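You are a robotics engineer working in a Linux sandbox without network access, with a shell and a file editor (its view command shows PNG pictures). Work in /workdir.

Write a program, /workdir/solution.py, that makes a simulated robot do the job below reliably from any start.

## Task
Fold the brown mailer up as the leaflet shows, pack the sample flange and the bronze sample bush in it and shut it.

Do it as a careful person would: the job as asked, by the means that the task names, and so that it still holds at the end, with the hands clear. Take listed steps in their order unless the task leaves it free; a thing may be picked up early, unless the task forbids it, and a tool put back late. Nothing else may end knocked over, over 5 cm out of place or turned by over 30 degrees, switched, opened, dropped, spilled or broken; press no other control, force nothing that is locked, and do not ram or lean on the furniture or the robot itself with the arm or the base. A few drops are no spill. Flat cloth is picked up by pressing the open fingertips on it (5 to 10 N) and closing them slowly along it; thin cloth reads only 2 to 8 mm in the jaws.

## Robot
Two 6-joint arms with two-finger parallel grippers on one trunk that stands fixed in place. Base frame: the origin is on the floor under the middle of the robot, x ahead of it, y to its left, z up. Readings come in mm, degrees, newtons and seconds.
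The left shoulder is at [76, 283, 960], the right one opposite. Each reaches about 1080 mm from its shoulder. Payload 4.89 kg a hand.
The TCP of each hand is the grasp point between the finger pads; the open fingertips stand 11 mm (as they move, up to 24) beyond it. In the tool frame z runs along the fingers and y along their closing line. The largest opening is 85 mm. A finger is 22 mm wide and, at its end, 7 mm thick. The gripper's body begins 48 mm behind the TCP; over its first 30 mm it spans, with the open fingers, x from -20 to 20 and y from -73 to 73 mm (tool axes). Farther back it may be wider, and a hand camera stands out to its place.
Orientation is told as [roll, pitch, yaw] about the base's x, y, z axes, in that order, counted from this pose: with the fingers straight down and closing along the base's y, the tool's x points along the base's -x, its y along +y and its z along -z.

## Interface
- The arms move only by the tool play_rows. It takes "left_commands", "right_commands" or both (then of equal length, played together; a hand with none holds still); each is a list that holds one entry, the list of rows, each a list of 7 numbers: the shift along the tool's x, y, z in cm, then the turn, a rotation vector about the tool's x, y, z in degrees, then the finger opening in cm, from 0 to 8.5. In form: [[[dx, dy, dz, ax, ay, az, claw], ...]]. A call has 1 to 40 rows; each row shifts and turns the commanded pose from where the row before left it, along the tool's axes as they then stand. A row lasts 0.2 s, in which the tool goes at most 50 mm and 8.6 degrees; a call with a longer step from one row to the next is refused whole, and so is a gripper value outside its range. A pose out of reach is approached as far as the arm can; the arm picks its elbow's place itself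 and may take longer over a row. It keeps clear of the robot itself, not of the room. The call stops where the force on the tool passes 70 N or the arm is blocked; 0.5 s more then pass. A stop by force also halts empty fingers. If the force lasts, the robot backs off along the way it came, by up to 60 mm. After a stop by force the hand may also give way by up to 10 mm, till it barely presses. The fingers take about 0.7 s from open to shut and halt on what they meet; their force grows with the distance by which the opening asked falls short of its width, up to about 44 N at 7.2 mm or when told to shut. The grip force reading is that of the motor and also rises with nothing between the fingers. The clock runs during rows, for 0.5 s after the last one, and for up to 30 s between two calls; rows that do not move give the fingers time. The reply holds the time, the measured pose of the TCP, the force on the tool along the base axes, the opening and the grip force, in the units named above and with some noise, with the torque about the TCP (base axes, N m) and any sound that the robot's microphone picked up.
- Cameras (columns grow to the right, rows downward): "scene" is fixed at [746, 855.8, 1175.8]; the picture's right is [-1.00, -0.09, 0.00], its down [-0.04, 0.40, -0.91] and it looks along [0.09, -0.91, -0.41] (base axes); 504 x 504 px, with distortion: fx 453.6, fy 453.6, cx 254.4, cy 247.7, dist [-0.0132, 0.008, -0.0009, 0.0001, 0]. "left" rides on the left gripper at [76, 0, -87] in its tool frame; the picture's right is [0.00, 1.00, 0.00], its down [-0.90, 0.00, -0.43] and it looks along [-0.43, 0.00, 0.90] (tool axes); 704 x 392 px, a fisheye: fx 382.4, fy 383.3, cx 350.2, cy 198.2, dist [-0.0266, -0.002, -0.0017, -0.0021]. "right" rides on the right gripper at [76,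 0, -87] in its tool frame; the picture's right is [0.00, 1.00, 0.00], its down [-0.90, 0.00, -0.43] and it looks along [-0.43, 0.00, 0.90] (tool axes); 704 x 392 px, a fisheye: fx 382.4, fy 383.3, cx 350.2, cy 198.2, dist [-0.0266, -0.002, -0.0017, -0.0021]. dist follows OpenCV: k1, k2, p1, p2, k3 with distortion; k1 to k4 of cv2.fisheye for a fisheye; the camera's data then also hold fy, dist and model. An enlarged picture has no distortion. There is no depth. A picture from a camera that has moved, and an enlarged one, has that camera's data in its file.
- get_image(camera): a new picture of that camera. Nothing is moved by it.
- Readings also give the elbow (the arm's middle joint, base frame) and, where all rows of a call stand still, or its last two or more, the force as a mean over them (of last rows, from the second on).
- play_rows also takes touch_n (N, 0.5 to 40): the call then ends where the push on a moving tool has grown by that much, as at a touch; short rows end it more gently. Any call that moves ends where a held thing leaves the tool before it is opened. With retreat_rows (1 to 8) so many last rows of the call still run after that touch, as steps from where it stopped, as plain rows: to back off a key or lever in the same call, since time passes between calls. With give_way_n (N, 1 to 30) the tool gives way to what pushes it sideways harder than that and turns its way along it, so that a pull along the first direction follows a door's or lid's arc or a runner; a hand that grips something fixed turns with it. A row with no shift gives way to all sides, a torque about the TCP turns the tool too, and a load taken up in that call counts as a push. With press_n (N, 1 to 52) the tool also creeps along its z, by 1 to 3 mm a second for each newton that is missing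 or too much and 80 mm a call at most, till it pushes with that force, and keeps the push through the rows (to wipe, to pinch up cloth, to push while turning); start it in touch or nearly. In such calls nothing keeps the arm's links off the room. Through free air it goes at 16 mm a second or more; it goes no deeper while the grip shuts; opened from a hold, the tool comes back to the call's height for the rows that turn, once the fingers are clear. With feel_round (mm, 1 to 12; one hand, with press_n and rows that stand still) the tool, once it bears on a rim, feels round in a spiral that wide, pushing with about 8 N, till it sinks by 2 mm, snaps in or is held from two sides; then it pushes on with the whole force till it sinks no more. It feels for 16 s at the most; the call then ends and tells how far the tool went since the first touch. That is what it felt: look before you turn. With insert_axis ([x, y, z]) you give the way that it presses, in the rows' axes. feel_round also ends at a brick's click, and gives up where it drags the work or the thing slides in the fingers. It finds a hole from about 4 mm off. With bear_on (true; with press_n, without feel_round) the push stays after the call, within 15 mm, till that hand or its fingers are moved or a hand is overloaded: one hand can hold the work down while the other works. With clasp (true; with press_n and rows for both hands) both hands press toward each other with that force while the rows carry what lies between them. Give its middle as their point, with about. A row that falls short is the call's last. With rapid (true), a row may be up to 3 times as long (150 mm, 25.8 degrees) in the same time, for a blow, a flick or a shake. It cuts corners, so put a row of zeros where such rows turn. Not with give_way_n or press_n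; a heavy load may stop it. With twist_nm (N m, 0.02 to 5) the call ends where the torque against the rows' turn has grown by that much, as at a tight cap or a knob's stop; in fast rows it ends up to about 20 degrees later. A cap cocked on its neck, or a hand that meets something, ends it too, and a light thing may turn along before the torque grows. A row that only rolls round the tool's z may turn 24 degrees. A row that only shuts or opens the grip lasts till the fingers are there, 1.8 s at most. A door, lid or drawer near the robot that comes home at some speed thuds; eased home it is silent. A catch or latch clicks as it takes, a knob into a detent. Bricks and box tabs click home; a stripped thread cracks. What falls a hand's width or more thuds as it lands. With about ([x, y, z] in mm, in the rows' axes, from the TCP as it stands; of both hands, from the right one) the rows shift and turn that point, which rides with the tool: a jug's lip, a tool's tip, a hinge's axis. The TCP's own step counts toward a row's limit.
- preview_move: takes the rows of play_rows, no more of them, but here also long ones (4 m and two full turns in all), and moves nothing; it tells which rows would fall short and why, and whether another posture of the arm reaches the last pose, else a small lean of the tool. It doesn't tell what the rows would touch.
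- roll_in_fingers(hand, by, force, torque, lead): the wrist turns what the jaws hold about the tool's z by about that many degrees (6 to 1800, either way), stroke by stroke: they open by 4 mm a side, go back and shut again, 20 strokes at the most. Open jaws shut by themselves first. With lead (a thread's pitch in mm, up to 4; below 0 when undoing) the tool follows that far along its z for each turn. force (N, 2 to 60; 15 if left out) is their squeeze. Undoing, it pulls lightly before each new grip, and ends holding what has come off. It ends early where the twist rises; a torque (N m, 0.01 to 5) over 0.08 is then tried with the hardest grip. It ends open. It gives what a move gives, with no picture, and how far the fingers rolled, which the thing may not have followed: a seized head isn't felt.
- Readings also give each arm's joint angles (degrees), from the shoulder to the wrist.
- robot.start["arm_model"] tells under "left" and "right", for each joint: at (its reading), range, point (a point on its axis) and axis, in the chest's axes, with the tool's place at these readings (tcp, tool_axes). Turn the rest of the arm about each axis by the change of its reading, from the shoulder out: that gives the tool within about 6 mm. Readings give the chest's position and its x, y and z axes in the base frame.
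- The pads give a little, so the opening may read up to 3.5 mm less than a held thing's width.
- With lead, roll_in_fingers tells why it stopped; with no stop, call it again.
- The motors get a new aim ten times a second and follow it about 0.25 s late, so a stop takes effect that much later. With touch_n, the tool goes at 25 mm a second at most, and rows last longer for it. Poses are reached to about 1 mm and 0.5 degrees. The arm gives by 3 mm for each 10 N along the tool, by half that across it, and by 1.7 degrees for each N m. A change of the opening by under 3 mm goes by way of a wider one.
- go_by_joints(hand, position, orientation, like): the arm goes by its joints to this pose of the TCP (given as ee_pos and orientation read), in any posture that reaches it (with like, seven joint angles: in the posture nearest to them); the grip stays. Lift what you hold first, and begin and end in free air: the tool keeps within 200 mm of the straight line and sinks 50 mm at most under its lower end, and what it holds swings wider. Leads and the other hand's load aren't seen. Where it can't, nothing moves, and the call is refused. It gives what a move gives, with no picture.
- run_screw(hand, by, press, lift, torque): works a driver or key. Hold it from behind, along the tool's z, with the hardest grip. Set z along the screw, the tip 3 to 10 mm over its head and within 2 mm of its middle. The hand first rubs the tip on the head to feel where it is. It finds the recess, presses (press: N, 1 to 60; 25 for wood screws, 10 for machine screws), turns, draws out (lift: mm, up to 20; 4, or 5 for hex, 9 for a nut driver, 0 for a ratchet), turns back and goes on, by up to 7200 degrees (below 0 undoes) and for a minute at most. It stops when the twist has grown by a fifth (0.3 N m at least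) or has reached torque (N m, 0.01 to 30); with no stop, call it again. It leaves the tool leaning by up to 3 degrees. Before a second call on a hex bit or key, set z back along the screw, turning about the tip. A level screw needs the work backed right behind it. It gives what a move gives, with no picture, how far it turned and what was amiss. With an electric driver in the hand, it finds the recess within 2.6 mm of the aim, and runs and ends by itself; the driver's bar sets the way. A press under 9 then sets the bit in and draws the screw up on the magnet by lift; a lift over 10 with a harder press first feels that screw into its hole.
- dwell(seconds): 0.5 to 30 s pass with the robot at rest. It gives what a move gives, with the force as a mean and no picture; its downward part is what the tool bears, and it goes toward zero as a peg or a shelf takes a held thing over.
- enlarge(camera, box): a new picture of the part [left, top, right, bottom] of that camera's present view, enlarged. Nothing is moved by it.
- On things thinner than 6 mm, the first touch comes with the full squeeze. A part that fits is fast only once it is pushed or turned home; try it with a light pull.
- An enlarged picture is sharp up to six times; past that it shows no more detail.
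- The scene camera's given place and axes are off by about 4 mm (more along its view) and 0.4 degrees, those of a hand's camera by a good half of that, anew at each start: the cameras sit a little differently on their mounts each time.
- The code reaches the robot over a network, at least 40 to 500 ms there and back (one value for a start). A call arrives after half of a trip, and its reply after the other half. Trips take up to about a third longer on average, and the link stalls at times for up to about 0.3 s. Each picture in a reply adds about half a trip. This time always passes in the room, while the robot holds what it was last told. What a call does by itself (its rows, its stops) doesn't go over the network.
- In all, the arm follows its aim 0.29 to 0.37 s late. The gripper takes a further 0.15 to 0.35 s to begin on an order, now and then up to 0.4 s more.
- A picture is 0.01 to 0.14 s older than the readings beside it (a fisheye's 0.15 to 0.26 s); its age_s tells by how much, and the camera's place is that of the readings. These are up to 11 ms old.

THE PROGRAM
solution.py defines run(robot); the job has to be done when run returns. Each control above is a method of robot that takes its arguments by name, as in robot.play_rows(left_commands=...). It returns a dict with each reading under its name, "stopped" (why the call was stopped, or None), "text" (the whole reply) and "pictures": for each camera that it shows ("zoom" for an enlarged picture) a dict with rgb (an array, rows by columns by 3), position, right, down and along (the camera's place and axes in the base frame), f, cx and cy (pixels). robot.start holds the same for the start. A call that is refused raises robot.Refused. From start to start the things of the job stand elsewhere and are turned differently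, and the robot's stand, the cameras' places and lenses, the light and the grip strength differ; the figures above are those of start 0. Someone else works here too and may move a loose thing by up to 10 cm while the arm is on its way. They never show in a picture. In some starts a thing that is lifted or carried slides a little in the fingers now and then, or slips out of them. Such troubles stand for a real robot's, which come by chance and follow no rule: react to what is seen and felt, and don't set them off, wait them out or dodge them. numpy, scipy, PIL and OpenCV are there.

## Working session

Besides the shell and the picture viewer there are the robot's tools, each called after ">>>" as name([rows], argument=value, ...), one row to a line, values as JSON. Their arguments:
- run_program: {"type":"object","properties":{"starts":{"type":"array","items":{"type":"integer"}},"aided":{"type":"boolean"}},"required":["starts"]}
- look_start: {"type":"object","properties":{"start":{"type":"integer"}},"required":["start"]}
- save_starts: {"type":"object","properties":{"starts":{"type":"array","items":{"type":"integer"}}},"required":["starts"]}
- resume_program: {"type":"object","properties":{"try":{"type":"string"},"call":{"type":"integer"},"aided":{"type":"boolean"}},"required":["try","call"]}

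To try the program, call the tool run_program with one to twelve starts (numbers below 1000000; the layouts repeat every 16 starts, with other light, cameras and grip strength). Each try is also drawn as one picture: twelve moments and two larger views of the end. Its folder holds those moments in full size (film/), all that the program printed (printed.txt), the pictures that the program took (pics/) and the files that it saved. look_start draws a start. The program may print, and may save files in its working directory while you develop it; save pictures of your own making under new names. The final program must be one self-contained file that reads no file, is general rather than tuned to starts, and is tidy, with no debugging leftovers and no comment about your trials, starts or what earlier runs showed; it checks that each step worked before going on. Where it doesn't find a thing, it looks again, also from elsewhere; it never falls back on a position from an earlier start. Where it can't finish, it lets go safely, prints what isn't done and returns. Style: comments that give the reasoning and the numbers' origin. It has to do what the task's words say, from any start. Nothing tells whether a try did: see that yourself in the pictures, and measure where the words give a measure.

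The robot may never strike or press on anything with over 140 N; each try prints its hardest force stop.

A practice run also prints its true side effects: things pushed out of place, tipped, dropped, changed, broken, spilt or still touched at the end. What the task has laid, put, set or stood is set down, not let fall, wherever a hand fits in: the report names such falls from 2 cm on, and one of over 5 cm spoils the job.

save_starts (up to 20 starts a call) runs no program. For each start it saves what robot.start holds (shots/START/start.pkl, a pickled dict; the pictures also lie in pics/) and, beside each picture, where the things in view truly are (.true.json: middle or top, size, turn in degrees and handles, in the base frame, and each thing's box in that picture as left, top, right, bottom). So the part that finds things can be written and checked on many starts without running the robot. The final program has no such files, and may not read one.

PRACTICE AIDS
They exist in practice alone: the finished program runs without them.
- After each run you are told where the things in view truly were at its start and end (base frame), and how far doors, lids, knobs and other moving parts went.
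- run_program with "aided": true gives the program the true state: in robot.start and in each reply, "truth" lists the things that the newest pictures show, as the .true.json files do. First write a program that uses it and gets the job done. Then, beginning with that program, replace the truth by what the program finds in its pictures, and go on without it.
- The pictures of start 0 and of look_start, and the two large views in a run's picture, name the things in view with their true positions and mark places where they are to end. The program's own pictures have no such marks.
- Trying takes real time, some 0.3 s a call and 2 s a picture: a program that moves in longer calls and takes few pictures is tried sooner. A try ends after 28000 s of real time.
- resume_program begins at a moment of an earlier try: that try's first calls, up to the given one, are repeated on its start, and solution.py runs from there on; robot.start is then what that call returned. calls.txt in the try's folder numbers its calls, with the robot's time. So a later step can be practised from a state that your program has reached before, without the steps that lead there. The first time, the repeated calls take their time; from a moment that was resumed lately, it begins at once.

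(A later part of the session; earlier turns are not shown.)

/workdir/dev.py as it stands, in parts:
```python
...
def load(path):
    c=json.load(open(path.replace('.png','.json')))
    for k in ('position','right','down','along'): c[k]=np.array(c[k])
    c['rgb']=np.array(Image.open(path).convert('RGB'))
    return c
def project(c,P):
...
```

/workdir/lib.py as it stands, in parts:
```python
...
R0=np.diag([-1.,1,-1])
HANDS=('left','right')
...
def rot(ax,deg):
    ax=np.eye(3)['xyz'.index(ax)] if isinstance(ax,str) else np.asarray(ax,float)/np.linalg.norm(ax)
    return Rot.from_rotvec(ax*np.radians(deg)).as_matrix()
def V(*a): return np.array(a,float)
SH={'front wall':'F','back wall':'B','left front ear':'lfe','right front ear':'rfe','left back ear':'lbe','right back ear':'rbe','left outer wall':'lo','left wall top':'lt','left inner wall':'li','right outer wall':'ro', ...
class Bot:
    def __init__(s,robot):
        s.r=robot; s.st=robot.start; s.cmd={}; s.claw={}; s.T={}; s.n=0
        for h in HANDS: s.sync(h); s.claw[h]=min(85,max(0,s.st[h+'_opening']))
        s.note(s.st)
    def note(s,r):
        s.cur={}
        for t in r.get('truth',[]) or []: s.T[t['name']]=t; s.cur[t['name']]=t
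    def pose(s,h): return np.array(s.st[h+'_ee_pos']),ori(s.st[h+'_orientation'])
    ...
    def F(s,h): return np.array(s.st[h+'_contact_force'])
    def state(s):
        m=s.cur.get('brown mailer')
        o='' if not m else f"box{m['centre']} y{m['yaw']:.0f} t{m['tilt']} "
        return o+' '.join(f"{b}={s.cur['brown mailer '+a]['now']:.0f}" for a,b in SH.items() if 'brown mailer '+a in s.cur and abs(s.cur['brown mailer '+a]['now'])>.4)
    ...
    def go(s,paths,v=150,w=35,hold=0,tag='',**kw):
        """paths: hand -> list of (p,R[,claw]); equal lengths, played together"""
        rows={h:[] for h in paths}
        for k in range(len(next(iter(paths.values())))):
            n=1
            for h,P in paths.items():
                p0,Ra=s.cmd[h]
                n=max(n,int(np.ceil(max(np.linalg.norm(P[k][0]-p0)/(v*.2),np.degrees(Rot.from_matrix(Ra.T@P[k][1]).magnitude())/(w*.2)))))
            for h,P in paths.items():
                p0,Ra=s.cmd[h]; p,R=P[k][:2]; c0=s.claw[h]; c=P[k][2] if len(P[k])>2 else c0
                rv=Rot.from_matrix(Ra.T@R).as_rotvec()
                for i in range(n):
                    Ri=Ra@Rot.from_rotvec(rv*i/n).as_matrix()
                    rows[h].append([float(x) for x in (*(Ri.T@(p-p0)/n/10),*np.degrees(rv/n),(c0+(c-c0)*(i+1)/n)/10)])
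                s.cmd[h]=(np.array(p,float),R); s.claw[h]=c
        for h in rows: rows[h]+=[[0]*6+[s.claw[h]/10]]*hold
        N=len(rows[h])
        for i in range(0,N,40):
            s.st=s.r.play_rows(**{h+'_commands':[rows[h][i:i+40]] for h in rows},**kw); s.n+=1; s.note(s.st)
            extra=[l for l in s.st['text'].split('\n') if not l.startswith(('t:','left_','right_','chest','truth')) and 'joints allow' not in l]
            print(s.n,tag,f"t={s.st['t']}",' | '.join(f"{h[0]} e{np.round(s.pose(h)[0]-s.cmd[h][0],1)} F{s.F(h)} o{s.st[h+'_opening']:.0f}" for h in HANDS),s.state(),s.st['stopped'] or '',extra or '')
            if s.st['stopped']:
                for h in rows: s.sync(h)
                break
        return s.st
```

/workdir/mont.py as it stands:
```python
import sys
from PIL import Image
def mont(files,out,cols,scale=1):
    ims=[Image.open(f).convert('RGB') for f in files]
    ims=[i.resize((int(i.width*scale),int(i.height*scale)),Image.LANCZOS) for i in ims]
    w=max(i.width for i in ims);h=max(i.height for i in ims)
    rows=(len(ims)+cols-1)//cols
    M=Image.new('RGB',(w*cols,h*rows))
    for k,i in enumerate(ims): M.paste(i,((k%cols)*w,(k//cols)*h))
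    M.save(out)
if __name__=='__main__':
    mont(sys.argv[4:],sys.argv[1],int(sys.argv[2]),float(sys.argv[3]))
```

```bash
cd /workdir; cat $(ls -d runs/* | tail -1)/printed.txt
```

```text
1  t=3.8 l e[0. 0. 0.] F[-0.4  0.   0.2] o85 | r e[ 0.5 -0.9  1.1] F[ 0.4 -0.3  0. ] o85 box[740.0, -13.0, 741.0] y-88 t0   
(array([ 713.9, -262. ,  953.3]), array([[-0.34015648, -0.93838798, -0.0610047 ],
       [-0.92451823,  0.34557929, -0.16075136],
       [ 0.1719291 ,  0.00171934, -0.98510783]]))
2  t=6.8 l e[0. 0. 0.] F[0.3 0.1 0.4] o85 | r e[ 0.4 -0.9  1. ] F[ 0.3 -0.2  0.1] o0 box[740.0, -13.0, 741.0] y-88 t0   
(array([ 713.8, -262. ,  953.2]), array([[-0.34015648, -0.93838798, -0.0610047 ],
       [-0.92451823,  0.34557929, -0.16075136],
       [ 0.1719291 ,  0.00171934, -0.98510783]]))
3  t=11.1 l e[0. 0. 0.] F[ 0.1  0.8 -0.1] o85 | r e[ 0.3  1.2 -0.4] F[-1.1  0.2  0.2] o0 box[740.0, -13.0, 741.0] y-88 t0   
(array([ 713.7, -259.9,  951.8]), array([[-9.38493023e-01,  3.40052343e-01, -5.99604030e-02],
       [ 3.45298199e-01,  9.24235205e-01, -1.62967603e-01],
       [ 3.46944695e-18, -1.73648178e-01, -9.84807753e-01]]))
4  t=14.6 l e[ 0.9 -1.1  0.5] F[-0.9  0.1  0.5] o0 | r e[ 0.6 -0.9 -0.1] F[ 0.1 -0.3  0.1] o0 box[740.0, -13.0, 741.0] y-88 t0   
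5  t=16.4 l e[ 1.6  0.1 -0.7] F[1.2 0.2 0.4] o0 | r e[1.1 0.2 0. ] F[-0.6  0.1 -0.2] o0 box[740.0, -13.0, 741.0] y-88 t0   
6 touch t=19.2 l e[ 1.6  0.1 -0.6] F[ 0.5 -0.4 -1. ] o0 | r e[0.4 0.4 4.8] F[ 0.  -0.4  0.3] o0 box[740.0, -13.0, 741.0] y-88 t0  stopped in row 11 (right hand): the force on the tool changed by as much as was asked; the commanded pose now lies on the row's line, as far along as the tool got ["stopped in row 11 (right hand): the force on the tool changed by as much as was asked; the commanded pose now lies on the row's line, as far along as the tool got"]
t: 19.2
left_ee_pos: [740.0, 39.4, 775.2]
left_orientation: [-30.2, 0.1, 2.3]
left_contact_force: [0.5, -0.4, -1.0]
left_moment: [0.01, -0.03, -0.03]
left_opening: 0.0
left_grasp_force: 22.8
left_joint angles: [10.3, 49.4, 0.0, 83.1, 139.7, 60.6, 14.5]
left_elbow: [375.4, 353.0, 1236.6]
right_ee_pos: [779.6, -246.0, 763.8]
right_orientation: [0.0, 0.1, 2.4]
right_contact_force: [0.0, -0.4, 0.3]
right_moment: [0.0, 0.0, 0.0]
right_opening: 0.3
right_grasp_force: 21.9
right_joint angles: [3.2, 48.1, 0.0, 79.2, 127.2, 90.0, 0.7]
right_elbow: [378.2, -394.6, 1245.1]
right joints allow a turn about the tool's z of: [170.0, -170.0]
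chest position: [0.0, 0.1, 960.2]
chest axes: [[1.0, 0.0, 0.0], [0.0, 1.0, 0.0], [0.0, 0.0, 1.0]]
stopped in row 11 (right hand): the force on the tool changed by as much as was asked; the commanded pose now lies on the row's line, as far along as the tool got
dict_keys(['stopped', 'text', 't', 'left_ee_pos', 'left_orientation', 'left_contact_force', 'left_moment', 'left_opening', 'left_grasp_force', 'left_joint angles', 'left_elbow', 'right_ee_pos', 'right_orientation', 'right_contact_force', 'right_moment', 'right_opening', 'right_grasp_force', 'right_joint angles', 'right_elbow', "right joints allow a turn about the tool's z of", 'chest position', 'chest axes', 'stopped in row 11 (right hand)', 'truth', 'pictures'])
7  t=20.8 l e[ 1.6  0.1 -0.6] F[0.2 0.1 0.1] o0 | r e[0. 0. 0.] F[-0.3 -0.1  0.1] o0 box[740.0, -13.0, 741.0] y-88 t0   
[ 779.6 -246.   763.8]
8 touch t=24.0 l e[ 1.3 -0.7  4.8] F[ 0.4 -0.7  0.9] o0 | r e[0. 0. 0.] F[-0.7  0.3  0.5] o0 box[740.0, -13.0, 741.0] y-88 t0  stopped in row 13 (left hand): the force on the tool changed by as much as was asked; the commanded pose now lies on the row's line, as far along as the tool got ["stopped in row 13 (left hand): the force on the tool changed by as much as was asked; the commanded pose now lies on the row's line, as far along as the tool got"]
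[ 1.25082021 -0.66339385  4.81539031]
9  t=25.6 l e[0.1 0.2 2.5] F[-2.  -0.2  6.2] o0 | r e[-0.1  0.   0.1] F[0.3 0.8 0.2] o0 box[740.0, -12.0, 741.0] y-88 t0   
10  t=27.2 l e[0.1 0.2 2.5] F[-1.5  1.1  5.7] o0 | r e[-0.1  0.   0.1] F[-0.1 -0.6  0.1] o0 box[740.0, -12.0, 741.0] y-88 t0   
11  t=28.8 l e[0.1 0.2 2.5] F[-1.1 -0.3  5.7] o0 | r e[0.1 0.4 0.2] F[0.7 0.3 0.9] o0 box[740.0, -12.0, 741.0] y-88 t0   
12 edge t=32.3 l e[0.1 0.2 3. ] F[ 0.8 -0.5  1.4] o0 | r e[ 0.2 -4.1  1.4] F[-0.5  1.1  3.5] o0 box[740.0, -12.0, 741.0] y-88 t0  stopped in row 15 (right hand): the force on the tool changed by as much as was asked; the commanded pose now lies on the row's line, as far along as the tool got ["stopped in row 15 (right hand): the force on the tool changed by as much as was asked; the commanded pose now lies on the row's line, as far along as the tool got"]
[  30.0144535  -224.08376242   26.3       ]
13 0 t=33.9 l e[0.1 0.2 3. ] F[ 1.1 -0.4  1.8] o0 | r e[ 0.1 -1.   1.2] F[-1.6 -1.9  5.8] o0 box[740.0, -12.0, 742.0] y-88 t0   
14 2 t=35.6 l e[0.1 0.2 3. ] F[-0.2 -0.4  2.2] o0 | r e[ 0.1 -1.  -0.4] F[-0.6 -0.3  3. ] o0 box[740.0, -12.0, 741.0] y-88 t0   
15 5 t=37.4 l e[0.1 0.3 3. ] F[ 0.9 -0.6  1.1] o0 | r e[ 0.5  0.4 -0.8] F[ 0.2 -0.6  1.1] o0 box[740.0, -12.0, 741.0] y-88 t0   
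16 9 t=39.2 l e[0.1 0.3 3. ] F[ 0.3 -0.4  2.2] o0 | r e[ 0.5 -0.5 -0.8] F[ 0.1  0.1 -0.8] o0 box[740.0, -12.0, 741.0] y-88 t0   
17 14 t=41.0 l e[0.1 0.3 3. ] F[-0.6 -0.1  1.7] o0 | r e[-0.3  0.3 -1.2] F[ 0.   0.6 -0.2] o0 box[740.0, -12.0, 741.0] y-88 t0   
18 20 t=43.0 l e[0.1 0.3 3. ] F[-0.3 -0.6  0.5] o0 | r e[-0.3 -0.5 -1.1] F[ 0.1 -0.7  0.3] o0 box[740.0, -12.0, 741.0] y-88 t0   
19 LOOK  box[740.0, -12.0, 741.0] y-88 t0 
```

```bash
cd /workdir; python3 -c "import mujoco; print(mujoco.__version__)"; python3 - <<'E'
from dev import *
import glob
fs=sorted(glob.glob('runs/004_start11/pics/*zoom.png'))
Ra=np.array([[-0.34015648, -0.93838798, -0.0610047 ],[-0.92451823,  0.34557929, -0.16075136],[ 0.1719291 ,  0.00171934, -0.98510783]])
Rb=np.array([[-9.38493023e-01,  3.40052343e-01, -5.99604030e-02],[ 3.45298199e-01,  9.24235205e-01, -1.62967603e-01],[0, -1.73648178e-01, -9.84807753e-01]])
out=[]
s=5
for f,p,R,ax,w in zip(fs,([713.9,-262,953.3],[713.8,-262,953.2],[713.7,-259.9,951.8]),(Ra,Ra,Rb),(1,1,0),(80,70,35)):
    c=load(f)
    Z,Y=np.meshgrid(np.arange(-100,40,1/s),np.arange(-w,w,1/s),indexing='ij')
    P=np.array(p)+Z[...,None]*R[:,2]+Y[...,None]*R[:,ax]
    q=project(c,P).astype(np.float32)
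    im=cv2.remap(c['rgb'],q[...,0],q[...,1],cv2.INTER_CUBIC)
    im=(255*(im/255.)**.55).astype(np.uint8)
    for z in range(-90,40,10):
        cv2.putText(im,str(z),(0,(z+100)*s+4),0,.4,(255,255,0))
        for y in range(-70,80,10): cv2.circle(im,((y+w)*s,(z+100)*s),2 if y==0 else 1,(255,0,0),-1)
    out.append(im)
Image.fromarray(np.hstack(out)).save('v/a.png')
E
```

```text
3.10.0
```

View /workdir/v/a.png

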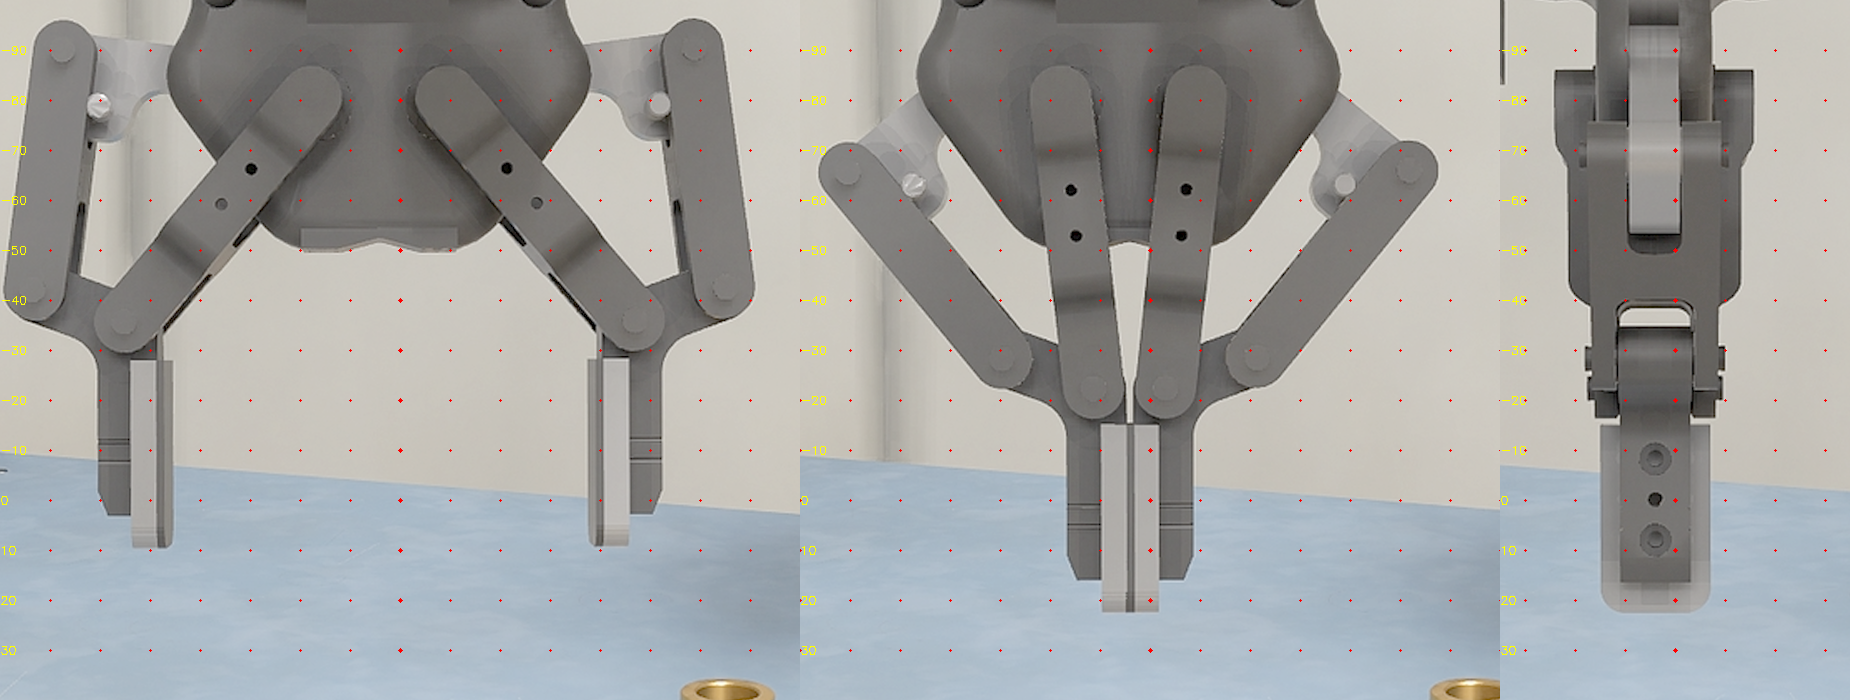

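```bash
cd /workdir
python3 - <<'E'
s=open('lib.py').read()
s=s.replace("class Bot:","""import builtins
def print(*a):
    with open('log.txt','a') as f: builtins.print(*a,file=f)
class Bot:""")
s=s.replace("'chest','truth'))","'chest','truth','stopped'))").replace("s.st['stopped'] or ''","(s.st['stopped'] or '')[:70]").replace("""o{s.st[h+'_opening']:.0f}" for h in HANDS)""","""o{s.st[h+'_opening']:.0f}" if h in rows else f"{h[0]}F{np.round(s.F(h))}" for h in HANDS)""")
open('lib.py','w').write(s)
E
cat > L <<'E'
#!/bin/bash
d=$(ls -d /workdir/runs/* | tail -${1:-1} | head -1); echo $d; cat $d/log.txt | sed 's/  */ /g; s/\.0\([],]\)/\1/g'; tail -5 $d/printed.txt
E
chmod +x L
cat > solution.py <<'E'
import sys; sys.path.insert(0,'/workdir')
from lib import *
def run(robot):
    b=Bot(robot)
    O=V(740.4,-12.7,740); B=rot('z',2.15)
    def W(p,R,off=(0,0,24),c=0): return (O+B@V(*p)-B@R@V(*off),B@R,c)
    RL=rot('x',-20)@R0
    b.go({'left':[W((0,40,100),RL)],'right':[W((30,-235,60),R0)]})
    b.go({'left':[W((0,40,8),RL)]})
    b.go({'left':[b.cmd['left']]},hold=5,press_n=15,bear_on=True)
    for name,R,off,c in (('outer',R0,(0,6,24),0),('narrow',rot('z',-90)@R0,(11,0,24),0),('inner',R0,(0,-42.5,11),85),('outer tilt',rot('x',12)@R0,(0,-6,24),0)):
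        if name=='inner': R=rot('x',12)@R0; off=(0,-48.5,11); d=6
        elif name=='outer tilt': d=12
        else: d=0
        print(name)
        X=lambda v,z: W((28,v-d,z),R,off,c)
        b.go({'right':[X(-230,20),X(-230,5)]},hold=2)
        b.go({'right':[X(-230,-5)]},v=5,touch_n=2,tag='touch')
        z=b.pose('right')[0][2]-X(0,0)[0][2]-.3; print('z',z)
        for v in (-223,-221,-219.5,-218):
            b.go({'right':[X(v,z)]},v=10,hold=3,tag=str(v))
        for dz in (2,5,9,14,20):
            b.go({'right':[X(-218+60-np.sqrt(3600-dz*dz),z+dz)]},v=15,hold=3,tag=str(dz))
        b.go({'right':[X(-240,20)]})
E
```

```text
(no output)
```

>>> run_program(starts=[11], aided=true)

```text
start 11: the program ran to its end; ended at 96 s after 51 calls; force stops 0; side effects: pk box is still touched; picture: runs/005_start11/film.png
truly, at the start (base frame, mm): brown mailer middle [740.0, -13.0, 741.0], turned -88.0 degrees; sample flange middle [878.0, -215.0, 748.0], turned -1.0 degrees; brown mailer inside top [744.0, -12.0, 743.0], turned -88.0 degrees; bronze sample bush middle [758.0, 258.0, 748.0], turned 38.0 degrees; brown mailer right front ear middle [664.0, -128.0, 741.0], turned to -0.0 degrees (shut 90.0, open 0.0); brown mailer right inner wall middle [747.0, -203.0, 741.0], turned to -0.0 degrees (shut 90.0, open 0.0); brown mailer right wall top middle [746.0, -170.0, 741.0], turned to -0.0 degrees (shut 90.0, open 0.0); brown mailer right outer wall middle [745.0, -136.0, 741.0], turned to -0.0 degrees (shut 90.0, open 0.0); brown mailer front wall middle [659.0, -16.0, 741.0], turned to 0.0 degrees (shut 90.0, open 0.0); brown mailer right back ear middle [825.0, -122.0, 741.0], turned to 0.0 degrees (shut 90.0, open 0.0);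 brown mailer left inner wall middle [733.0, 178.0, 741.0], turned to -0.0 degrees (shut 90.0, open 0.0); brown mailer left wall top middle [734.0, 145.0, 741.0], turned to -0.0 degrees (shut 90.0, open 0.0); brown mailer left front ear middle [656.0, 97.0, 741.0], turned to -0.0 degrees (shut 90.0, open 0.0); brown mailer left outer wall middle [736.0, 111.0, 741.0], turned to -0.0 degrees (shut 90.0, open 0.0); brown mailer back wall middle [822.0, -9.0, 741.0], turned to -0.0 degrees (shut 90.0, open 0.0); brown mailer right lid wing middle [907.0, -111.0, 741.0], turned to 0.0 degrees (shut 90.0, open 0.0)
truly, at the end (base frame, mm): brown mailer middle [741.0, -14.0, 741.0], turned -88.0 degrees; sample flange middle [878.0, -215.0, 748.0], turned -1.0 degrees; brown mailer inside top [745.0, -14.0, 743.0], turned -88.0 degrees; bronze sample bush middle [758.0, 258.0, 748.0], turned 38.0 degrees; brown mailer right inner wall middle [749.0, -205.0, 742.0], turned to -0.0 degrees (shut 90.0, open 0.0); brown mailer left outer wall middle [737.0, 110.0, 742.0], turned to 0.0 degrees (shut 90.0, open 0.0); brown mailer back wall middle [824.0, -11.0, 741.0], turned to 0.0 degrees (shut 90.0, open 0.0); brown mailer front wall middle [660.0, -17.0, 742.0], turned to 0.0 degrees (shut 90.0, open 0.0); brown mailer right wall top middle [748.0, -172.0, 742.0], turned to -0.0 degrees (shut 90.0, open 0.0); brown mailer left back ear middle [818.0, 102.0, 742.0], turned to 0.0 degrees (shut 90.0, open 0.0); brown mailer left front ear middle [657.0, 95.0, 742.0], turned to 0.0 degrees (shut 90.0, open 0.0); brown mailer left wall top middle [735.0, 144.0, 742.0], turned to -0.0 degrees (shut 90.0, open 0.0); brown mailer right outer wall middle [746.0, -138.0, 742.0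], turned to 0.0 degrees (shut 90.0, open 0.0); brown mailer left inner wall middle [734.0, 177.0, 742.0], turned to -0.0 degrees (shut 90.0, open 0.0); brown mailer right back ear middle [826.0, -123.0, 742.0], turned to 0.0 degrees (shut 90.0, open 0.0); brown mailer lid middle [904.0, -8.0, 742.0], turned to -0.0 degrees (shut 90.0, open 0.0)
truly, parts that move: brown mailer right front ear turns from 90 (shut) to 0 (open) degrees: -0 at the start, -0 to -0 on the way, 0 at the end; brown mailer right inner wall turns from 90 (shut) to 0 (open) degrees: -0 at the start, -0 to 9.9 on the way, -0 at the end; brown mailer right wall top turns from 90 (shut) to 0 (open) degrees: -0 at the start, -0 to 9.8 on the way, -0 at the end; brown mailer right outer wall turns from 90 (shut) to 0 (open) degrees: -0 at the start, -0 to 2.4 on the way, 0 at the end; brown mailer front wall turns from 90 (shut) to 0 (open) degrees: 0 at the start, 0 to 0 on the way, 0 at the end; brown mailer right back ear turns from 90 (shut) to 0 (open) degrees: 0 at the start, 0 to 0 on the way, 0 at the end; brown mailer left inner wall turns from 90 (shut) to 0 (open) degrees: -0 at the start, -0 to -0 on the way, -0 at the end; brown mailer left wall top turns from 90 (shut) to 0 (open) degrees: -0 at the start, -0 to -0 on the way, -0 at the end
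```

```bash
cd /workdir; ./L
```

```text
/workdir/runs/005_start11
1 t=3.2 l e[0.3 0. 1.5] F[ 0.4 -0.4 0.2] o0 | r e[ 1. -0.2 0.1] F[ 0.3 0.4 -0.1] o0 box[740, -13, 741] y-88 t0 
2 t=4.8 l e[ 0. 1.4 -0.1] F[-0.1 -0.1 0.2] o0 | rF[ 1. 1. -0.] box[740, -13, 741] y-88 t0 
3 t=6.8 l e[ 0.7 -1.1 -5.1] F[-1.8 5.8 14.6] o0 | rF[0. 0. 0.] box[741, -14, 741] y-88 t0 
outer
4 t=8.6 lF[-2. 5. 15.] | r e[1.7 0.1 1.2] F[-0.1 -0.5 0.6] o0 box[741, -14, 741] y-88 t0 
5 touch t=10.8 lF[-2. 4. 15.] | r e[-0.8 0.3 5.2] F[-0.5 -0.2 -0.2] o0 box[741, -14, 741] y-88 t0 stopped in row 8 (right hand): the force on the tool changed by as muc 
z -0.09999999999995451
6 -223 t=13.0 lF[-2. 5. 14.] | r e[ 1.3 -0.1 0.1] F[-0.1 -1.8 2.3] o0 box[741, -14, 741] y-88 t0 
7 -221 t=14.8 lF[-2. 4. 15.] | r e[ 0.6 -0.9 -0.1] F[1.7 0.5 2. ] o0 box[741, -14, 741] y-88 t0 
8 -219.5 t=16.4 lF[-2. 4. 14.] | r e[ 0.8 -1.6 0.1] F[-1. -3.7 3.6] o0 box[741, -14, 741] y-88 t0 
9 -218 t=18.0 lF[-1. 5. 14.] | r e[ 0.8 -2.6 0.1] F[ 0.9 -6.8 0.2] o0 box[741, -14, 741] y-88 t0 
10 2 t=19.6 lF[-1. 4. 15.] | r e[ 0.7 -2.4 -1.1] F[ 0.1 -7.6 -0.1] o0 box[741, -14, 741] y-88 t0 
11 5 t=21.4 lF[-2. 5. 15.] | r e[ 0.9 -2.4 -1.3] F[-0.1 -8.2 0.7] o0 box[741, -14, 741] y-88 t0 rt=2 ri=2 
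12 9 t=23.2 lF[-1. 4. 14.] | r e[ 0.8 -2.6 -1.3] F[ 1.7 -7. 0.6] o0 box[741, -14, 741] y-88 t0 rt=4 ri=4 
13 14 t=24.9 lF[-2. 4. 14.] | r e[ 0.9 -3. -1.5] F[ 1.5 -6.7 0.8] o0 box[741, -14, 741] y-88 t0 rt=6 ri=6 
14 20 t=26.9 lF[-1. 5. 15.] | r e[ 0.4 -2.6 -1.1] F[ 0.2 -7.9 1. ] o0 box[741, -14, 741] y-88 t0 rt=9 ri=9 
15 t=27.9 lF[-1. 4. 16.] | r e[ 0.8 0.8 -0.7] F[-0.3 -0.5 0. ] o0 box[741, -14, 741] y-88 t0 ri=1 
narrow
16 t=31.9 lF[-2. 4. 15.] | r e[ 0.2 -0. -0.8] F[0.1 0.5 0.2] o0 box[741, -14, 741] y-88 t0 ri=1 
17 touch t=33.9 lF[-1. 4. 14.] | r e[ 0.2 -0.2 5.1] F[-1.2 -0.2 0.5] o0 box[741, -14, 741] y-88 t0 ri=1 stopped in row 7 (right hand): the force on the tool changed by as muc 
z -0.19999999999997725
18 -223 t=36.2 lF[-1. 4. 15.] | r e[ 0.3 -0. 0.2] F[0.7 0.3 1.2] o0 box[741, -14, 741] y-88 t0 ri=1 
19 -221 t=37.8 lF[-1. 4. 14.] | r e[ 0.2 -0.5 0.1] F[ 1. -2.7 2.4] o0 box[741, -14, 741] y-88 t0 ri=0 
20 -219.5 t=39.4 lF[-1. 4. 15.] | r e[ 0.4 -1.9 0.1] F[-1.9 -5.6 1.3] o0 box[741, -14, 741] y-88 t0 ri=0 
21 -218 t=41.0 lF[-2. 4. 15.] | r e[ 0.4 -3.3 0.1] F[-0.2 -8.3 3. ] o0 box[741, -14, 741] y-88 t0 ri=0 
22 2 t=42.6 lF[-1. 4. 15.] | r e[ 0.4 -3.1 -0.9] F[ 1.1 -9.5 0.4] o0 box[741, -14, 741] y-88 t0 ri=0 
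23 5 t=44.4 lF[-2. 5. 14.] | r e[ 0.8 -3.1 -0. ] F[-0.5 -8. -0.2] o0 box[741, -14, 741] y-88 t0 ro=2 rt=1 ri=1 
24 9 t=46.2 lF[-1. 4. 14.] | r e[ 1. -3.1 -0.7] F[-0.2 -8.3 0.1] o0 box[741, -14, 741] y-88 t0 ro=2 rt=3 ri=3 
25 14 t=48.0 lF[-2. 4. 15.] | r e[ 1.1 -3. -0.2] F[-0.4 -8.3 1.3] o0 box[741, -14, 741] y-88 t0 rt=7 ri=7 
26 20 t=50.0 lF[-1. 3. 15.] | r e[ 1.1 -2.8 0.5] F[ 1.2 -8. 0.7] o0 box[741, -14, 741] y-88 t0 rt=10 ri=10 
27 t=50.9 lF[-1. 4. 15.] | r e[ 1.1 -0.2 0.5] F[ 0.1 -0.3 0.3] o0 box[741, -14, 741] y-88 t0 
inner
28 t=54.9 lF[-2. 4. 14.] | r e[ 0.4 -0.2 -0.3] F[-0.2 -0.3 0.5] o85 box[741, -14, 741] y-88 t0 
29 touch t=57.3 lF[-1. 2. 14.] | r e[0.9 0.3 4.8] F[-0.2 0.2 0.3] o85 box[741, -14, 741] y-88 t0 stopped in row 9 (right hand): the force on the tool changed by as muc 
z -0.5433406127331637
30 -223 t=59.5 lF[-1. 3. 14.] | r e[-0.2 0.3 -0. ] F[ 1.1 -1.2 1.5] o85 box[741, -14, 741] y-88 t0 
31 -221 t=61.3 lF[-0. 4. 14.] | r e[-0.1 -1.2 0.1] F[-0.4 -1.6 2.4] o85 box[741, -14, 741] y-88 t0 
32 -219.5 t=62.9 lF[ 0. 4. 14.] | r e[ 0.2 -0.9 0.1] F[ 0. -1.1 1.7] o85 box[741, -14, 741] y-88 t0 
33 -218 t=64.5 lF[-1. 3. 14.] | r e[ 0.1 -2.1 -0. ] F[ 0.2 -5. 2.2] o85 box[741, -14, 741] y-88 t0 
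34 2 t=66.0 lF[-1. 3. 14.] | r e[ 0.4 -2.3 -1. ] F[ 0.6 -6.3 -1.1] o85 box[741, -14, 741] y-88 t0 rt=0 
35 5 t=67.8 lF[-1. 3. 15.] | r e[ 0. -2.1 -1.3] F[ 1.5 -6.1 0. ] o85 box[741, -14, 741] y-88 t0 rt=2 ri=2 
36 9 t=69.6 lF[-1. 4. 14.] | r e[ 0.2 -2.5 -1.2] F[ 2.4 -5.7 0.3] o85 box[741, -14, 741] y-88 t0 ro=1 rt=3 ri=3 
37 14 t=71.4 lF[-1. 3. 14.] | r e[ 0.6 -2.7 -0.3] F[-0.5 -5. 1.5] o85 box[741, -14, 741] y-88 t0 ro=2 rt=4 ri=4 
38 20 t=73.4 lF[-1. 3. 14.] | r e[ 0.2 -2.7 0.1] F[ 1.3 -5.7 0.6] o86 box[741, -14, 741] y-88 t0 ro=2 rt=8 ri=8 
39 t=74.4 lF[-1. 2. 14.] | r e[-0.8 0.7 -0.4] F[0. 0.1 0. ] o85 box[741, -14, 741] y-88 t0 
outer tilt
40 t=76.2 lF[-0. 3. 15.] | r e[-0.4 0.5 -2.1] F[0.4 0.1 0.3] o0 box[741, -14, 741] y-88 t0 
41 touch t=78.1 lF[-1. 1. 14.] | r e[-0.4 0.5 4.5] F[ 0.3 -0.4 0.1] o0 box[741, -14, 741] y-88 t0 stopped in row 7 (right hand): the force on the tool changed by as muc 
z -0.8230125625178062
42 -223 t=80.3 lF[-0. 2. 13.] | r e[-0.4 -0.6 0.7] F[ 0. -0.8 -1.2] o0 box[741, -14, 741] y-88 t0 
43 -221 t=82.1 lF[-0. 2. 13.] | r e[ 0.3 -0.7 0.7] F[-0.3 0.1 -0.3] o0 box[741, -14, 741] y-88 t0 
44 -219.5 t=84.6 lF[ 0. 2. 15.] | r e[ 0.6 -0.5 -0. ] F[ 0.5 -0.5 2.9] o0 box[741, -14, 741] y-88 t0 
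45 -218 t=86.2 lF[-0. 1. 14.] | r e[ 0.8 -1. 1.1] F[-0.9 -1.3 3.4] o0 box[741, -14, 741] y-88 t0 
46 2 t=87.8 lF[-1. 2. 14.] | r e[ 1.1 -0.2 -0.3] F[-0.2 0. 1. ] o0 box[741, -14, 741] y-88 t0 
47 5 t=89.6 lF[-1. 1. 16.] | r e[ 0.2 -0.1 -0.6] F[-0.6 0. 0. ] o0 box[741, -14, 741] y-88 t0 
48 9 t=91.4 lF[-0. 2. 15.] | r e[ 0.9 -1.3 -0.1] F[ 0.2 0.3 -0.2] o0 box[741, -14, 741] y-88 t0 
49 14 t=93.2 lF[-0. 2. 14.] | r e[-0.3 -0.2 -0.6] F[ 0.2 -0.5 -0.5] o0 box[741, -14, 741] y-88 t0 
50 20 t=95.1 lF[ 0. 2. 15.] | r e[-0. 0.2 -1.4] F[ 1. -0.8 -0.2] o0 box[741, -14, 741] y-88 t0 
51 t=96.1 lF[-0. 3. 14.] | r e[ 2. -0.3 -0.2] F[-0.4 0.1 0.5] o0 box[741, -14, 741] y-88 t0 
```

```bash
cd /workdir
cat > solution.py <<'E'
import sys; sys.path.insert(0,'/workdir')
from lib import *
def run(robot):
    b=Bot(robot)
    O=V(740.4,-12.7,740); B=rot('z',2.15)
    def W(p,R,off=(0,0,24),c=0): return (O+B@V(*p)-B@R@V(*off),B@R,c)
    RL=rot('x',-25)@R0
    RR=R0
    X=lambda s,z: W((-51.5-s,-55,z),RR,(-11,0,24),0)
    b.go({'left':[W((30,60,100),RL)],'right':[X(70,60)]})
    b.go({'left':[W((30,60,8),RL)]})
    b.go({'left':[b.cmd['left']]},hold=5,press_n=15,bear_on=True,insert_axis=list(b.cmd['left'][1].T@V(0,0,-1)))
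    b.go({'right':[X(68,5)]},hold=2)
    b.go({'right':[X(68,-5)]},v=5,touch_n=2,tag='touch')
    z=b.pose('right')[0][2]-X(0,0)[0][2]-.3; print('z',z)
    L=61.5
    def A(th,d,pre=0):
        t=np.radians(th)
        if th<=90: return X(L*np.cos(t)+1.3*np.sin(t)-pre,1.3+L*np.sin(t)-1.3*np.cos(t)-d+z)
        return X((L-d)*np.cos(t)+1.3*np.sin(t),1.3+(L-d)*np.sin(t)-1.3*np.cos(t)+z)
    b.go({'right':[A(0,0,3)]},v=10,hold=2)
    b.go({'right':[A(t,0,3) for t in range(5,46,5)]},v=30,hold=2)
    b.go({'right':[A(t,(t-45)*.6,3) for t in range(50,71,5)]},v=30,hold=3)
    b.go({'right':[X(75,25)]},hold=3,tag='free')
    for top in (90,110,125,140):
        b.go({'right':[X(75,5),A(30,22)]+[A(t,22) for t in range(35,top+1,5)]},v=60,hold=6,tag=str(top))
        b.go({'right':[A(t,22) for t in range(top,25,-10)]+[X(75,8)]},hold=3,tag='free')
        if top==110:
            b.note(robot.dwell(seconds=10));print(b.state())
    robot.enlarge(camera='scene',box=[0,220,280,420])
E
```

```text
(no output)
```

>>> run_program(starts=[11], aided=true)

```text
start 11: the program ran to its end; ended at 69 s after 19 calls; force stops 0; side effects: pk box is still touched; picture: runs/006_start11/film.png
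truly, at the start (base frame, mm): brown mailer middle [740.0, -13.0, 741.0], turned -88.0 degrees; sample flange middle [878.0, -215.0, 748.0], turned -1.0 degrees; brown mailer inside top [744.0, -12.0, 743.0], turned -88.0 degrees; bronze sample bush middle [758.0, 258.0, 748.0], turned 38.0 degrees; brown mailer right front ear middle [664.0, -128.0, 741.0], turned to -0.0 degrees (shut 90.0, open 0.0); brown mailer right inner wall middle [747.0, -203.0, 741.0], turned to -0.0 degrees (shut 90.0, open 0.0); brown mailer right wall top middle [746.0, -170.0, 741.0], turned to -0.0 degrees (shut 90.0, open 0.0); brown mailer right outer wall middle [745.0, -136.0, 741.0], turned to -0.0 degrees (shut 90.0, open 0.0); brown mailer front wall middle [659.0, -16.0, 741.0], turned to 0.0 degrees (shut 90.0, open 0.0); brown mailer right back ear middle [825.0, -122.0, 741.0], turned to 0.0 degrees (shut 90.0, open 0.0); brown mailer left inner wall middle [733.0, 178.0, 741.0], turned to -0.0 degrees (shut 90.0, open 0.0); brown mailer left wall top middle [734.0, 145.0, 741.0], turned to -0.0 degrees (shut 90.0, open 0.0); brown mailer left front ear middle [656.0, 97.0, 741.0], turned to -0.0 degrees (shut 90.0, open 0.0); brown mailer left outer wall middle [736.0, 111.0, 741.0], turned to -0.0 degrees (shut 90.0, open 0.0); brown mailer back wall middle [822.0, -9.0, 741.0], turned to -0.0 degrees (shut 90.0, open 0.0); brown mailer right lid wing middle [907.0, -111.0, 741.0], turned to 0.0 degrees (shut 90.0, open 0.0)
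truly, at the end (base frame, mm): brown mailer middle [742.0, -13.0, 741.0], turned -87.0 degrees; sample flange middle [878.0, -215.0, 748.0], turned -1.0 degrees; brown mailer inside top [746.0, -13.0, 743.0], turned -87.0 degrees; bronze sample bush middle [758.0, 258.0, 748.0], turned 38.0 degrees; brown mailer left outer wall middle [736.0, 111.0, 742.0], turned to 0.0 degrees (shut 90.0, open 0.0); brown mailer left back ear middle [817.0, 103.0, 742.0], turned to 0.0 degrees (shut 90.0, open 0.0); brown mailer front wall middle [661.0, -17.0, 742.0], turned to 0.8 degrees (shut 90.0, open 0.0); brown mailer right front ear middle [667.0, -129.0, 742.0], turned to -0.0 degrees (shut 90.0, open 0.0); brown mailer back wall middle [824.0, -9.0, 741.0], turned to 0.0 degrees (shut 90.0, open 0.0); brown mailer left wall top middle [735.0, 145.0, 742.0], turned to -0.0 degrees (shut 90.0, open 0.0); brown mailer left front ear middle [656.0, 96.0, 742.0], turned to 0.0 degrees (shut 90.0, open 0.0); brown mailer left inner wall middle [733.0, 178.0, 742.0], turned to -0.0 degrees (shut 90.0, open 0.0); brown mailer left lid wing middle [900.0, 99.0, 741.0], turned to 0.0 degrees (shut 90.0, open 0.0); brown mailer lid middle [905.0, -5.0, 742.0], turned to -0.0 degrees (shut 90.0, open 0.0); brown mailer right outer wall middle [748.0, -137.0, 742.0], turned to -0.0 degrees (shut 90.0, open 0.0); brown mailer right wall top middle [750.0, -170.0, 742.0], turned to -0.0 degrees (shut 90.0, open 0.0)
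truly, parts that move: brown mailer right front ear turns from 90 (shut) to 0 (open) degrees: -0 at the start, -0 to -0 on the way, -0 at the end; brown mailer right inner wall turns from 90 (shut) to 0 (open) degrees: -0 at the start, -0 to -0 on the way, -0 at the end; brown mailer right wall top turns from 90 (shut) to 0 (open) degrees: -0 at the start, -0 to -0 on the way, -0 at the end; brown mailer right outer wall turns from 90 (shut) to 0 (open) degrees: -0 at the start, -0 to -0 on the way, -0 at the end; brown mailer front wall turns from 90 (shut) to 0 (open) degrees: 0 at the start, 0 to 0.9 on the way, 0.8 at the end; brown mailer right back ear turns from 90 (shut) to 0 (open) degrees: 0 at the start, 0 to 0 on the way, 0 at the end; brown mailer left inner wall turns from 90 (shut) to 0 (open) degrees: -0 at the start, -0 to -0 on the way, -0 at the end; brown mailer left wall top turns from 90 (shut) to 0 (open) degrees: -0 at the start, -0 to -0 on the way, -0 at the end
```

```bash
cd /workdir; ./L
```

```text
/workdir/runs/006_start11
1 t=3.2 l e[0.6 0.2 1.3] F[ 0.4 -0.3 0.2] o0 | r e[0. 0.1 0.3] F[ 0.2 0.5 -0.2] o0 box[740, -13, 741] y-88 t0 
2 t=4.8 l e[-0.1 1.6 -0.3] F[ 0. -0.1 0.1] o0 | rF[ 1. 1. -0.] box[740, -13, 741] y-88 t0 
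3 t=6.8 l e[-0.1 1.6 -4.9] F[-2.9 1.9 14.6] o0 | rF[ 0. 0. -0.] box[740, -13, 741] y-88 t0 
4 t=8.4 lF[-4. 0. 14.] | r e[0.7 0.2 0.4] F[ 0.6 -0.1 -0.2] o0 box[740, -13, 741] y-88 t0 
5 touch t=10.5 lF[-4. 2. 15.] | r e[-0.9 0.2 5.2] F[0.2 0.4 1.1] o0 box[741, -13, 741] y-88 t0 stopped in row 8 (right hand): the force on the tool changed by as muc 
z -0.09999999999995451
6 t=12.9 lF[-1. 0. 15.] | r e[-0.4 -0.5 0.2] F[-2.9 -1.5 -0.1] o0 box[742, -13, 741] y-87 t0 
7 t=15.9 lF[-1. 1. 14.] | r e[-0.1 -0.8 -0.3] F[-0.4 0.1 -0.3] o0 box[742, -13, 741] y-87 t0 F=1 
8 t=18.3 lF[-0. -0. 14.] | r e[ 0.7 0.4 -0. ] F[0.1 0.4 0.1] o0 box[742, -13, 741] y-87 t0 F=1 
9 free t=20.1 lF[-1. -0. 16.] | r e[0.3 0.9 1.2] F[ 0.1 0.8 -0.1] o0 box[742, -13, 741] y-87 t0 F=1 
10 90 t=25.3 lF[-2. -0. 15.] | r e[ 0.6 -0.3 -0.7] F[0.3 0.9 0.3] o0 box[742, -13, 741] y-87 t0 F=1 
11 free t=28.2 lF[-1. -1. 17.] | r e[0.4 0.3 0.1] F[ 0.2 -0.2 -0.9] o0 box[742, -13, 741] y-87 t0 F=1 
12 110 t=34.0 lF[-1. -0. 16.] | r e[-1.1 0.4 -0.1] F[0.4 0.3 0.3] o0 box[742, -13, 741] y-87 t0 F=1 
13 free t=37.4 lF[-1. -1. 14.] | r e[0.8 0. 1.1] F[ 0.8 -0.7 -0.6] o0 box[742, -13, 741] y-87 t0 F=1 
box[742, -13, 741] y-87 t0 F=1
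14 125 t=54.5 lF[-0. -1. 14.] | r e[-0.5 -0.6 1. ] F[0.1 0.3 0.4] o0 box[742, -13, 741] y-87 t0 F=1 
15 free t=58.0 lF[ 0. -0. 16.] | r e[0.5 1.1 0.1] F[0.1 0.3 0.1] o0 box[742, -13, 741] y-87 t0 F=1 
16 140 t=65.0 lF[-1. -0. 16.] | r e[-0. 0.2 0. ] F[ 0.5 -0.7 0.8] o0 box[742, -13, 741] y-87 t0 F=1 
17 free t=69.0 lF[-1. 0. 16.] | r e[-0.1 -0.9 1.6] F[-0.2 -0.3 0.4] o0 box[742, -13, 741] y-87 t0 F=1 
```

```bash
cd /workdir; sed -i "s/RL=rot('x',-25)@R0/RL=rot('z',-15)@rot('x',-50)@R0@rot('z',-90)/; s/W((30,60,100),RL)/W((40,-25,100),RL)/; s/W((30,60,8),RL)/W((40,-25,14),RL)/; s/-51.5-s,-55,z/-51.5-s,-25,z/; s/RR=R0/RR=R0@rot('z',90)/; s/RR,(-11,0,24)/RR,(0,6,24)/" solution.py; python3 -c "
from lib import *
import builtins
builtins.print((R0@rot('z',90)).round())"
```

```text
[[-0.  1.  0.]
 [ 1.  0.  0.]
 [ 0.  0. -1.]]
```

>>> run_program(starts=[11], aided=true)

```text
start 11: the program ran to its end; ended at 69 s after 19 calls; force stops 0; side effects: pk box is still touched; picture: runs/007_start11/film.png
truly, at the start (base frame, mm): brown mailer middle [740.0, -13.0, 741.0], turned -88.0 degrees; sample flange middle [878.0, -215.0, 748.0], turned -1.0 degrees; brown mailer inside top [744.0, -12.0, 743.0], turned -88.0 degrees; bronze sample bush middle [758.0, 258.0, 748.0], turned 38.0 degrees; brown mailer right front ear middle [664.0, -128.0, 741.0], turned to -0.0 degrees (shut 90.0, open 0.0); brown mailer right inner wall middle [747.0, -203.0, 741.0], turned to -0.0 degrees (shut 90.0, open 0.0); brown mailer right wall top middle [746.0, -170.0, 741.0], turned to -0.0 degrees (shut 90.0, open 0.0); brown mailer right outer wall middle [745.0, -136.0, 741.0], turned to -0.0 degrees (shut 90.0, open 0.0); brown mailer front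 wall middle [659.0, -16.0, 741.0], turned to 0.0 degrees (shut 90.0, open 0.0); brown mailer right back ear middle [825.0, -122.0, 741.0], turned to 0.0 degrees (shut 90.0, open 0.0); brown mailer left inner wall middle [733.0, 178.0, 741.0], turned to -0.0 degrees (shut 90.0, open 0.0); brown mailer left wall top middle [734.0, 145.0, 741.0], turned to -0.0 degrees (shut 90.0, open 0.0); brown mailer left front ear middle [656.0, 97.0, 741.0], turned to -0.0 degrees (shut 90.0, open 0.0); brown mailer left outer wall middle [736.0, 111.0, 741.0], turned to -0.0 degrees (shut 90.0, open 0.0); brown mailer back wall middle [822.0, -9.0, 741.0], turned to -0.0 degrees (shut 90.0, open 0.0); brown mailer right lid wing middle [907.0, -111.0, 741.0], turned to 0.0 degrees (shut 90.0, open 0.0)
truly, at the end (base frame, mm): brown mailer middle [759.0, -12.0, 741.0], turned -87.0 degrees; sample flange middle [878.0, -215.0, 748.0], turned -1.0 degrees; brown mailer inside top [763.0, -12.0, 743.0], turned -87.0 degrees; bronze sample bush middle [758.0, 258.0, 748.0], turned 38.0 degrees; brown mailer back wall middle [841.0, -8.0, 742.0], turned to 0.1 degrees (shut 90.0, open 0.0); brown mailer front wall middle [679.0, -16.0, 750.0], turned to 15.7 degrees (shut 90.0, open 0.0); brown mailer right front ear middle [685.0, -128.0, 749.0], turned to -0.0 degrees (shut 90.0, open 0.0); brown mailer right back ear middle [845.0, -121.0, 742.0], turned to 0.5 degrees (shut 90.0, open 0.0); brown mailer right outer wall middle [765.0, -136.0, 742.0], turned to 0.6 degrees (shut 90.0, open 0.0); brown mailer left back ear middle [834.0, 104.0, 742.0], turned to 0.1 degrees (shut 90.0, open 0.0); brown mailer lid middle [922.0, -4.0, 742.0], turned to -0.2 degrees (shut 90.0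, open 0.0); brown mailer left outer wall middle [753.0, 112.0, 742.0], turned to 0.2 degrees (shut 90.0, open 0.0); brown mailer left front ear middle [675.0, 96.0, 749.0], turned to -0.0 degrees (shut 90.0, open 0.0); brown mailer right wall top middle [767.0, -170.0, 742.0], turned to 0.0 degrees (shut 90.0, open 0.0); brown mailer right lid wing middle [927.0, -109.0, 742.0], turned to 0.0 degrees (shut 90.0, open 0.0); brown mailer left wall top middle [752.0, 146.0, 742.0], turned to -0.1 degrees (shut 90.0, open 0.0)
truly, parts that move: brown mailer right front ear turns from 90 (shut) to 0 (open) degrees: -0 at the start, -0 to -0 on the way, -0 at the end; brown mailer right inner wall turns from 90 (shut) to 0 (open) degrees: -0 at the start, -0 to -0 on the way, -0 at the end; brown mailer right wall top turns from 90 (shut) to 0 (open) degrees: -0 at the start, -0 to -0 on the way, 0 at the end; brown mailer right outer wall turns from 90 (shut) to 0 (open) degrees: -0 at the start, -0 to 1.1 on the way, 0.6 at the end; brown mailer front wall turns from 90 (shut) to 0 (open) degrees: 0 at the start, 0 to 32.6 on the way, 15.7 at the end; brown mailer right back ear turns from 90 (shut) to 0 (open) degrees: 0 at the start, 0 to 0.6 on the way, 0.5 at the end; brown mailer left inner wall turns from 90 (shut) to 0 (open) degrees: -0 at the start, -0 to -0 on the way, -0 at the end; brown mailer left wall top turns from 90 (shut) to 0 (open) degrees: -0 at the start, -0.1 to -0 on the way, -0.1 at the end
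```

```bash
cd /workdir; ./L
```

```text
/workdir/runs/007_start11
1 t=3.6 l e[ 0. -0.1 1. ] F[ 0.4 -0.3 0.3] o0 | r e[ 0.5 -0.1 0.6] F[ 0.2 0.5 -0.2] o0 box[740, -13, 741] y-88 t0 
2 t=5.0 l e[ 1.7 0.6 -0.4] F[-0.1 0.1 0. ] o0 | rF[-1. -0. 0.] box[740, -13, 741] y-88 t0 
3 t=7.0 l e[ 1.4 0.4 -3.3] F[-4.9 1. 16.2] o0 | rF[ 0. -0. -0.] box[740, -13, 741] y-88 t0 
4 t=8.6 lF[-5. 2. 15.] | r e[ 0.2 -0.1 0.5] F[-0.1 0. 0.6] o0 box[741, -13, 741] y-88 t0 
5 touch t=10.7 lF[-3. 1. 16.] | r e[-0.4 -0.4 5.1] F[-0.2 -0.7 -0.1] o0 box[741, -13, 741] y-88 t0 stopped in row 7 (right hand): the force on the tool changed by as muc 
z -0.19999999999997725
6 t=12.8 lF[-3. 1. 15.] | r e[-1.6 0.8 0.2] F[-4.2 -0.9 2.2] o0 box[741, -13, 741] y-88 t0 
7 t=15.8 lF[ 6. -0. 14.] | r e[-2.8 1. -1.2] F[-8.9 -0.2 1.9] o0 box[744, -12, 745] y-88 t4 F=33 B=4 lo=1 ro=1 
8 t=18.2 lF[ 5. 0. 15.] | r e[ 0.4 0.4 -0.6] F[0. 0.2 0. ] o0 box[744, -12, 741] y-88 t0 F=14 lo=1 ro=1 
9 free t=20.0 lF[ 5. 1. 16.] | r e[ 0.8 0.9 -0.8] F[ 0.2 -0.2 -0.4] o0 box[744, -12, 741] y-88 t0 F=14 lo=1 ro=1 
10 90 t=25.2 lF[ 3. 1. 15.] | r e[ 0.4 -0.3 -0.7] F[ 0.3 0.1 -0.3] o0 box[760, -12, 741] y-87 t0 F=16 rbe=1 ro=1 
11 free t=28.2 lF[ 2. 2. 15.] | r e[0.3 0.1 1. ] F[0.1 0.3 0.2] o0 box[760, -12, 741] y-87 t0 F=16 rbe=1 ro=1 
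12 110 t=34.0 lF[ 2. 2. 16.] | r e[ 0.1 0.3 -0.4] F[ 0.6 -0.7 -0.7] o0 box[760, -12, 741] y-87 t0 F=16 rbe=1 ro=1 
13 free t=37.4 lF[ 2. 2. 15.] | r e[-0.1 -0.2 1.6] F[-0.5 -0.3 0.1] o0 box[760, -12, 741] y-87 t0 F=16 rbe=1 ro=1 
box[759, -12, 741] y-87 t0 F=16 rbe=1 ro=1
14 125 t=54.4 lF[ 2. 2. 16.] | r e[-0.4 0.2 0.6] F[-0.6 0. 0.6] o0 box[759, -12, 741] y-87 t0 F=16 rbe=0 ro=1 
15 free t=58.0 lF[ 0. 1. 15.] | r e[-0. 0.5 -0.6] F[0.3 0. 0.5] o0 box[759, -12, 741] y-87 t0 F=16 rbe=0 ro=1 
16 140 t=65.0 lF[ 2. 2. 16.] | r e[-0.1 0.5 0.3] F[ 0.1 0. -0.2] o0 box[759, -12, 741] y-87 t0 F=16 rbe=0 ro=1 
17 free t=69.0 lF[ 1. 1. 15.] | r e[0.9 1.9 0.9] F[-0.3 -0.2 0.1] o0 box[759, -12, 741] y-87 t0 F=16 rbe=0 ro=1 
```

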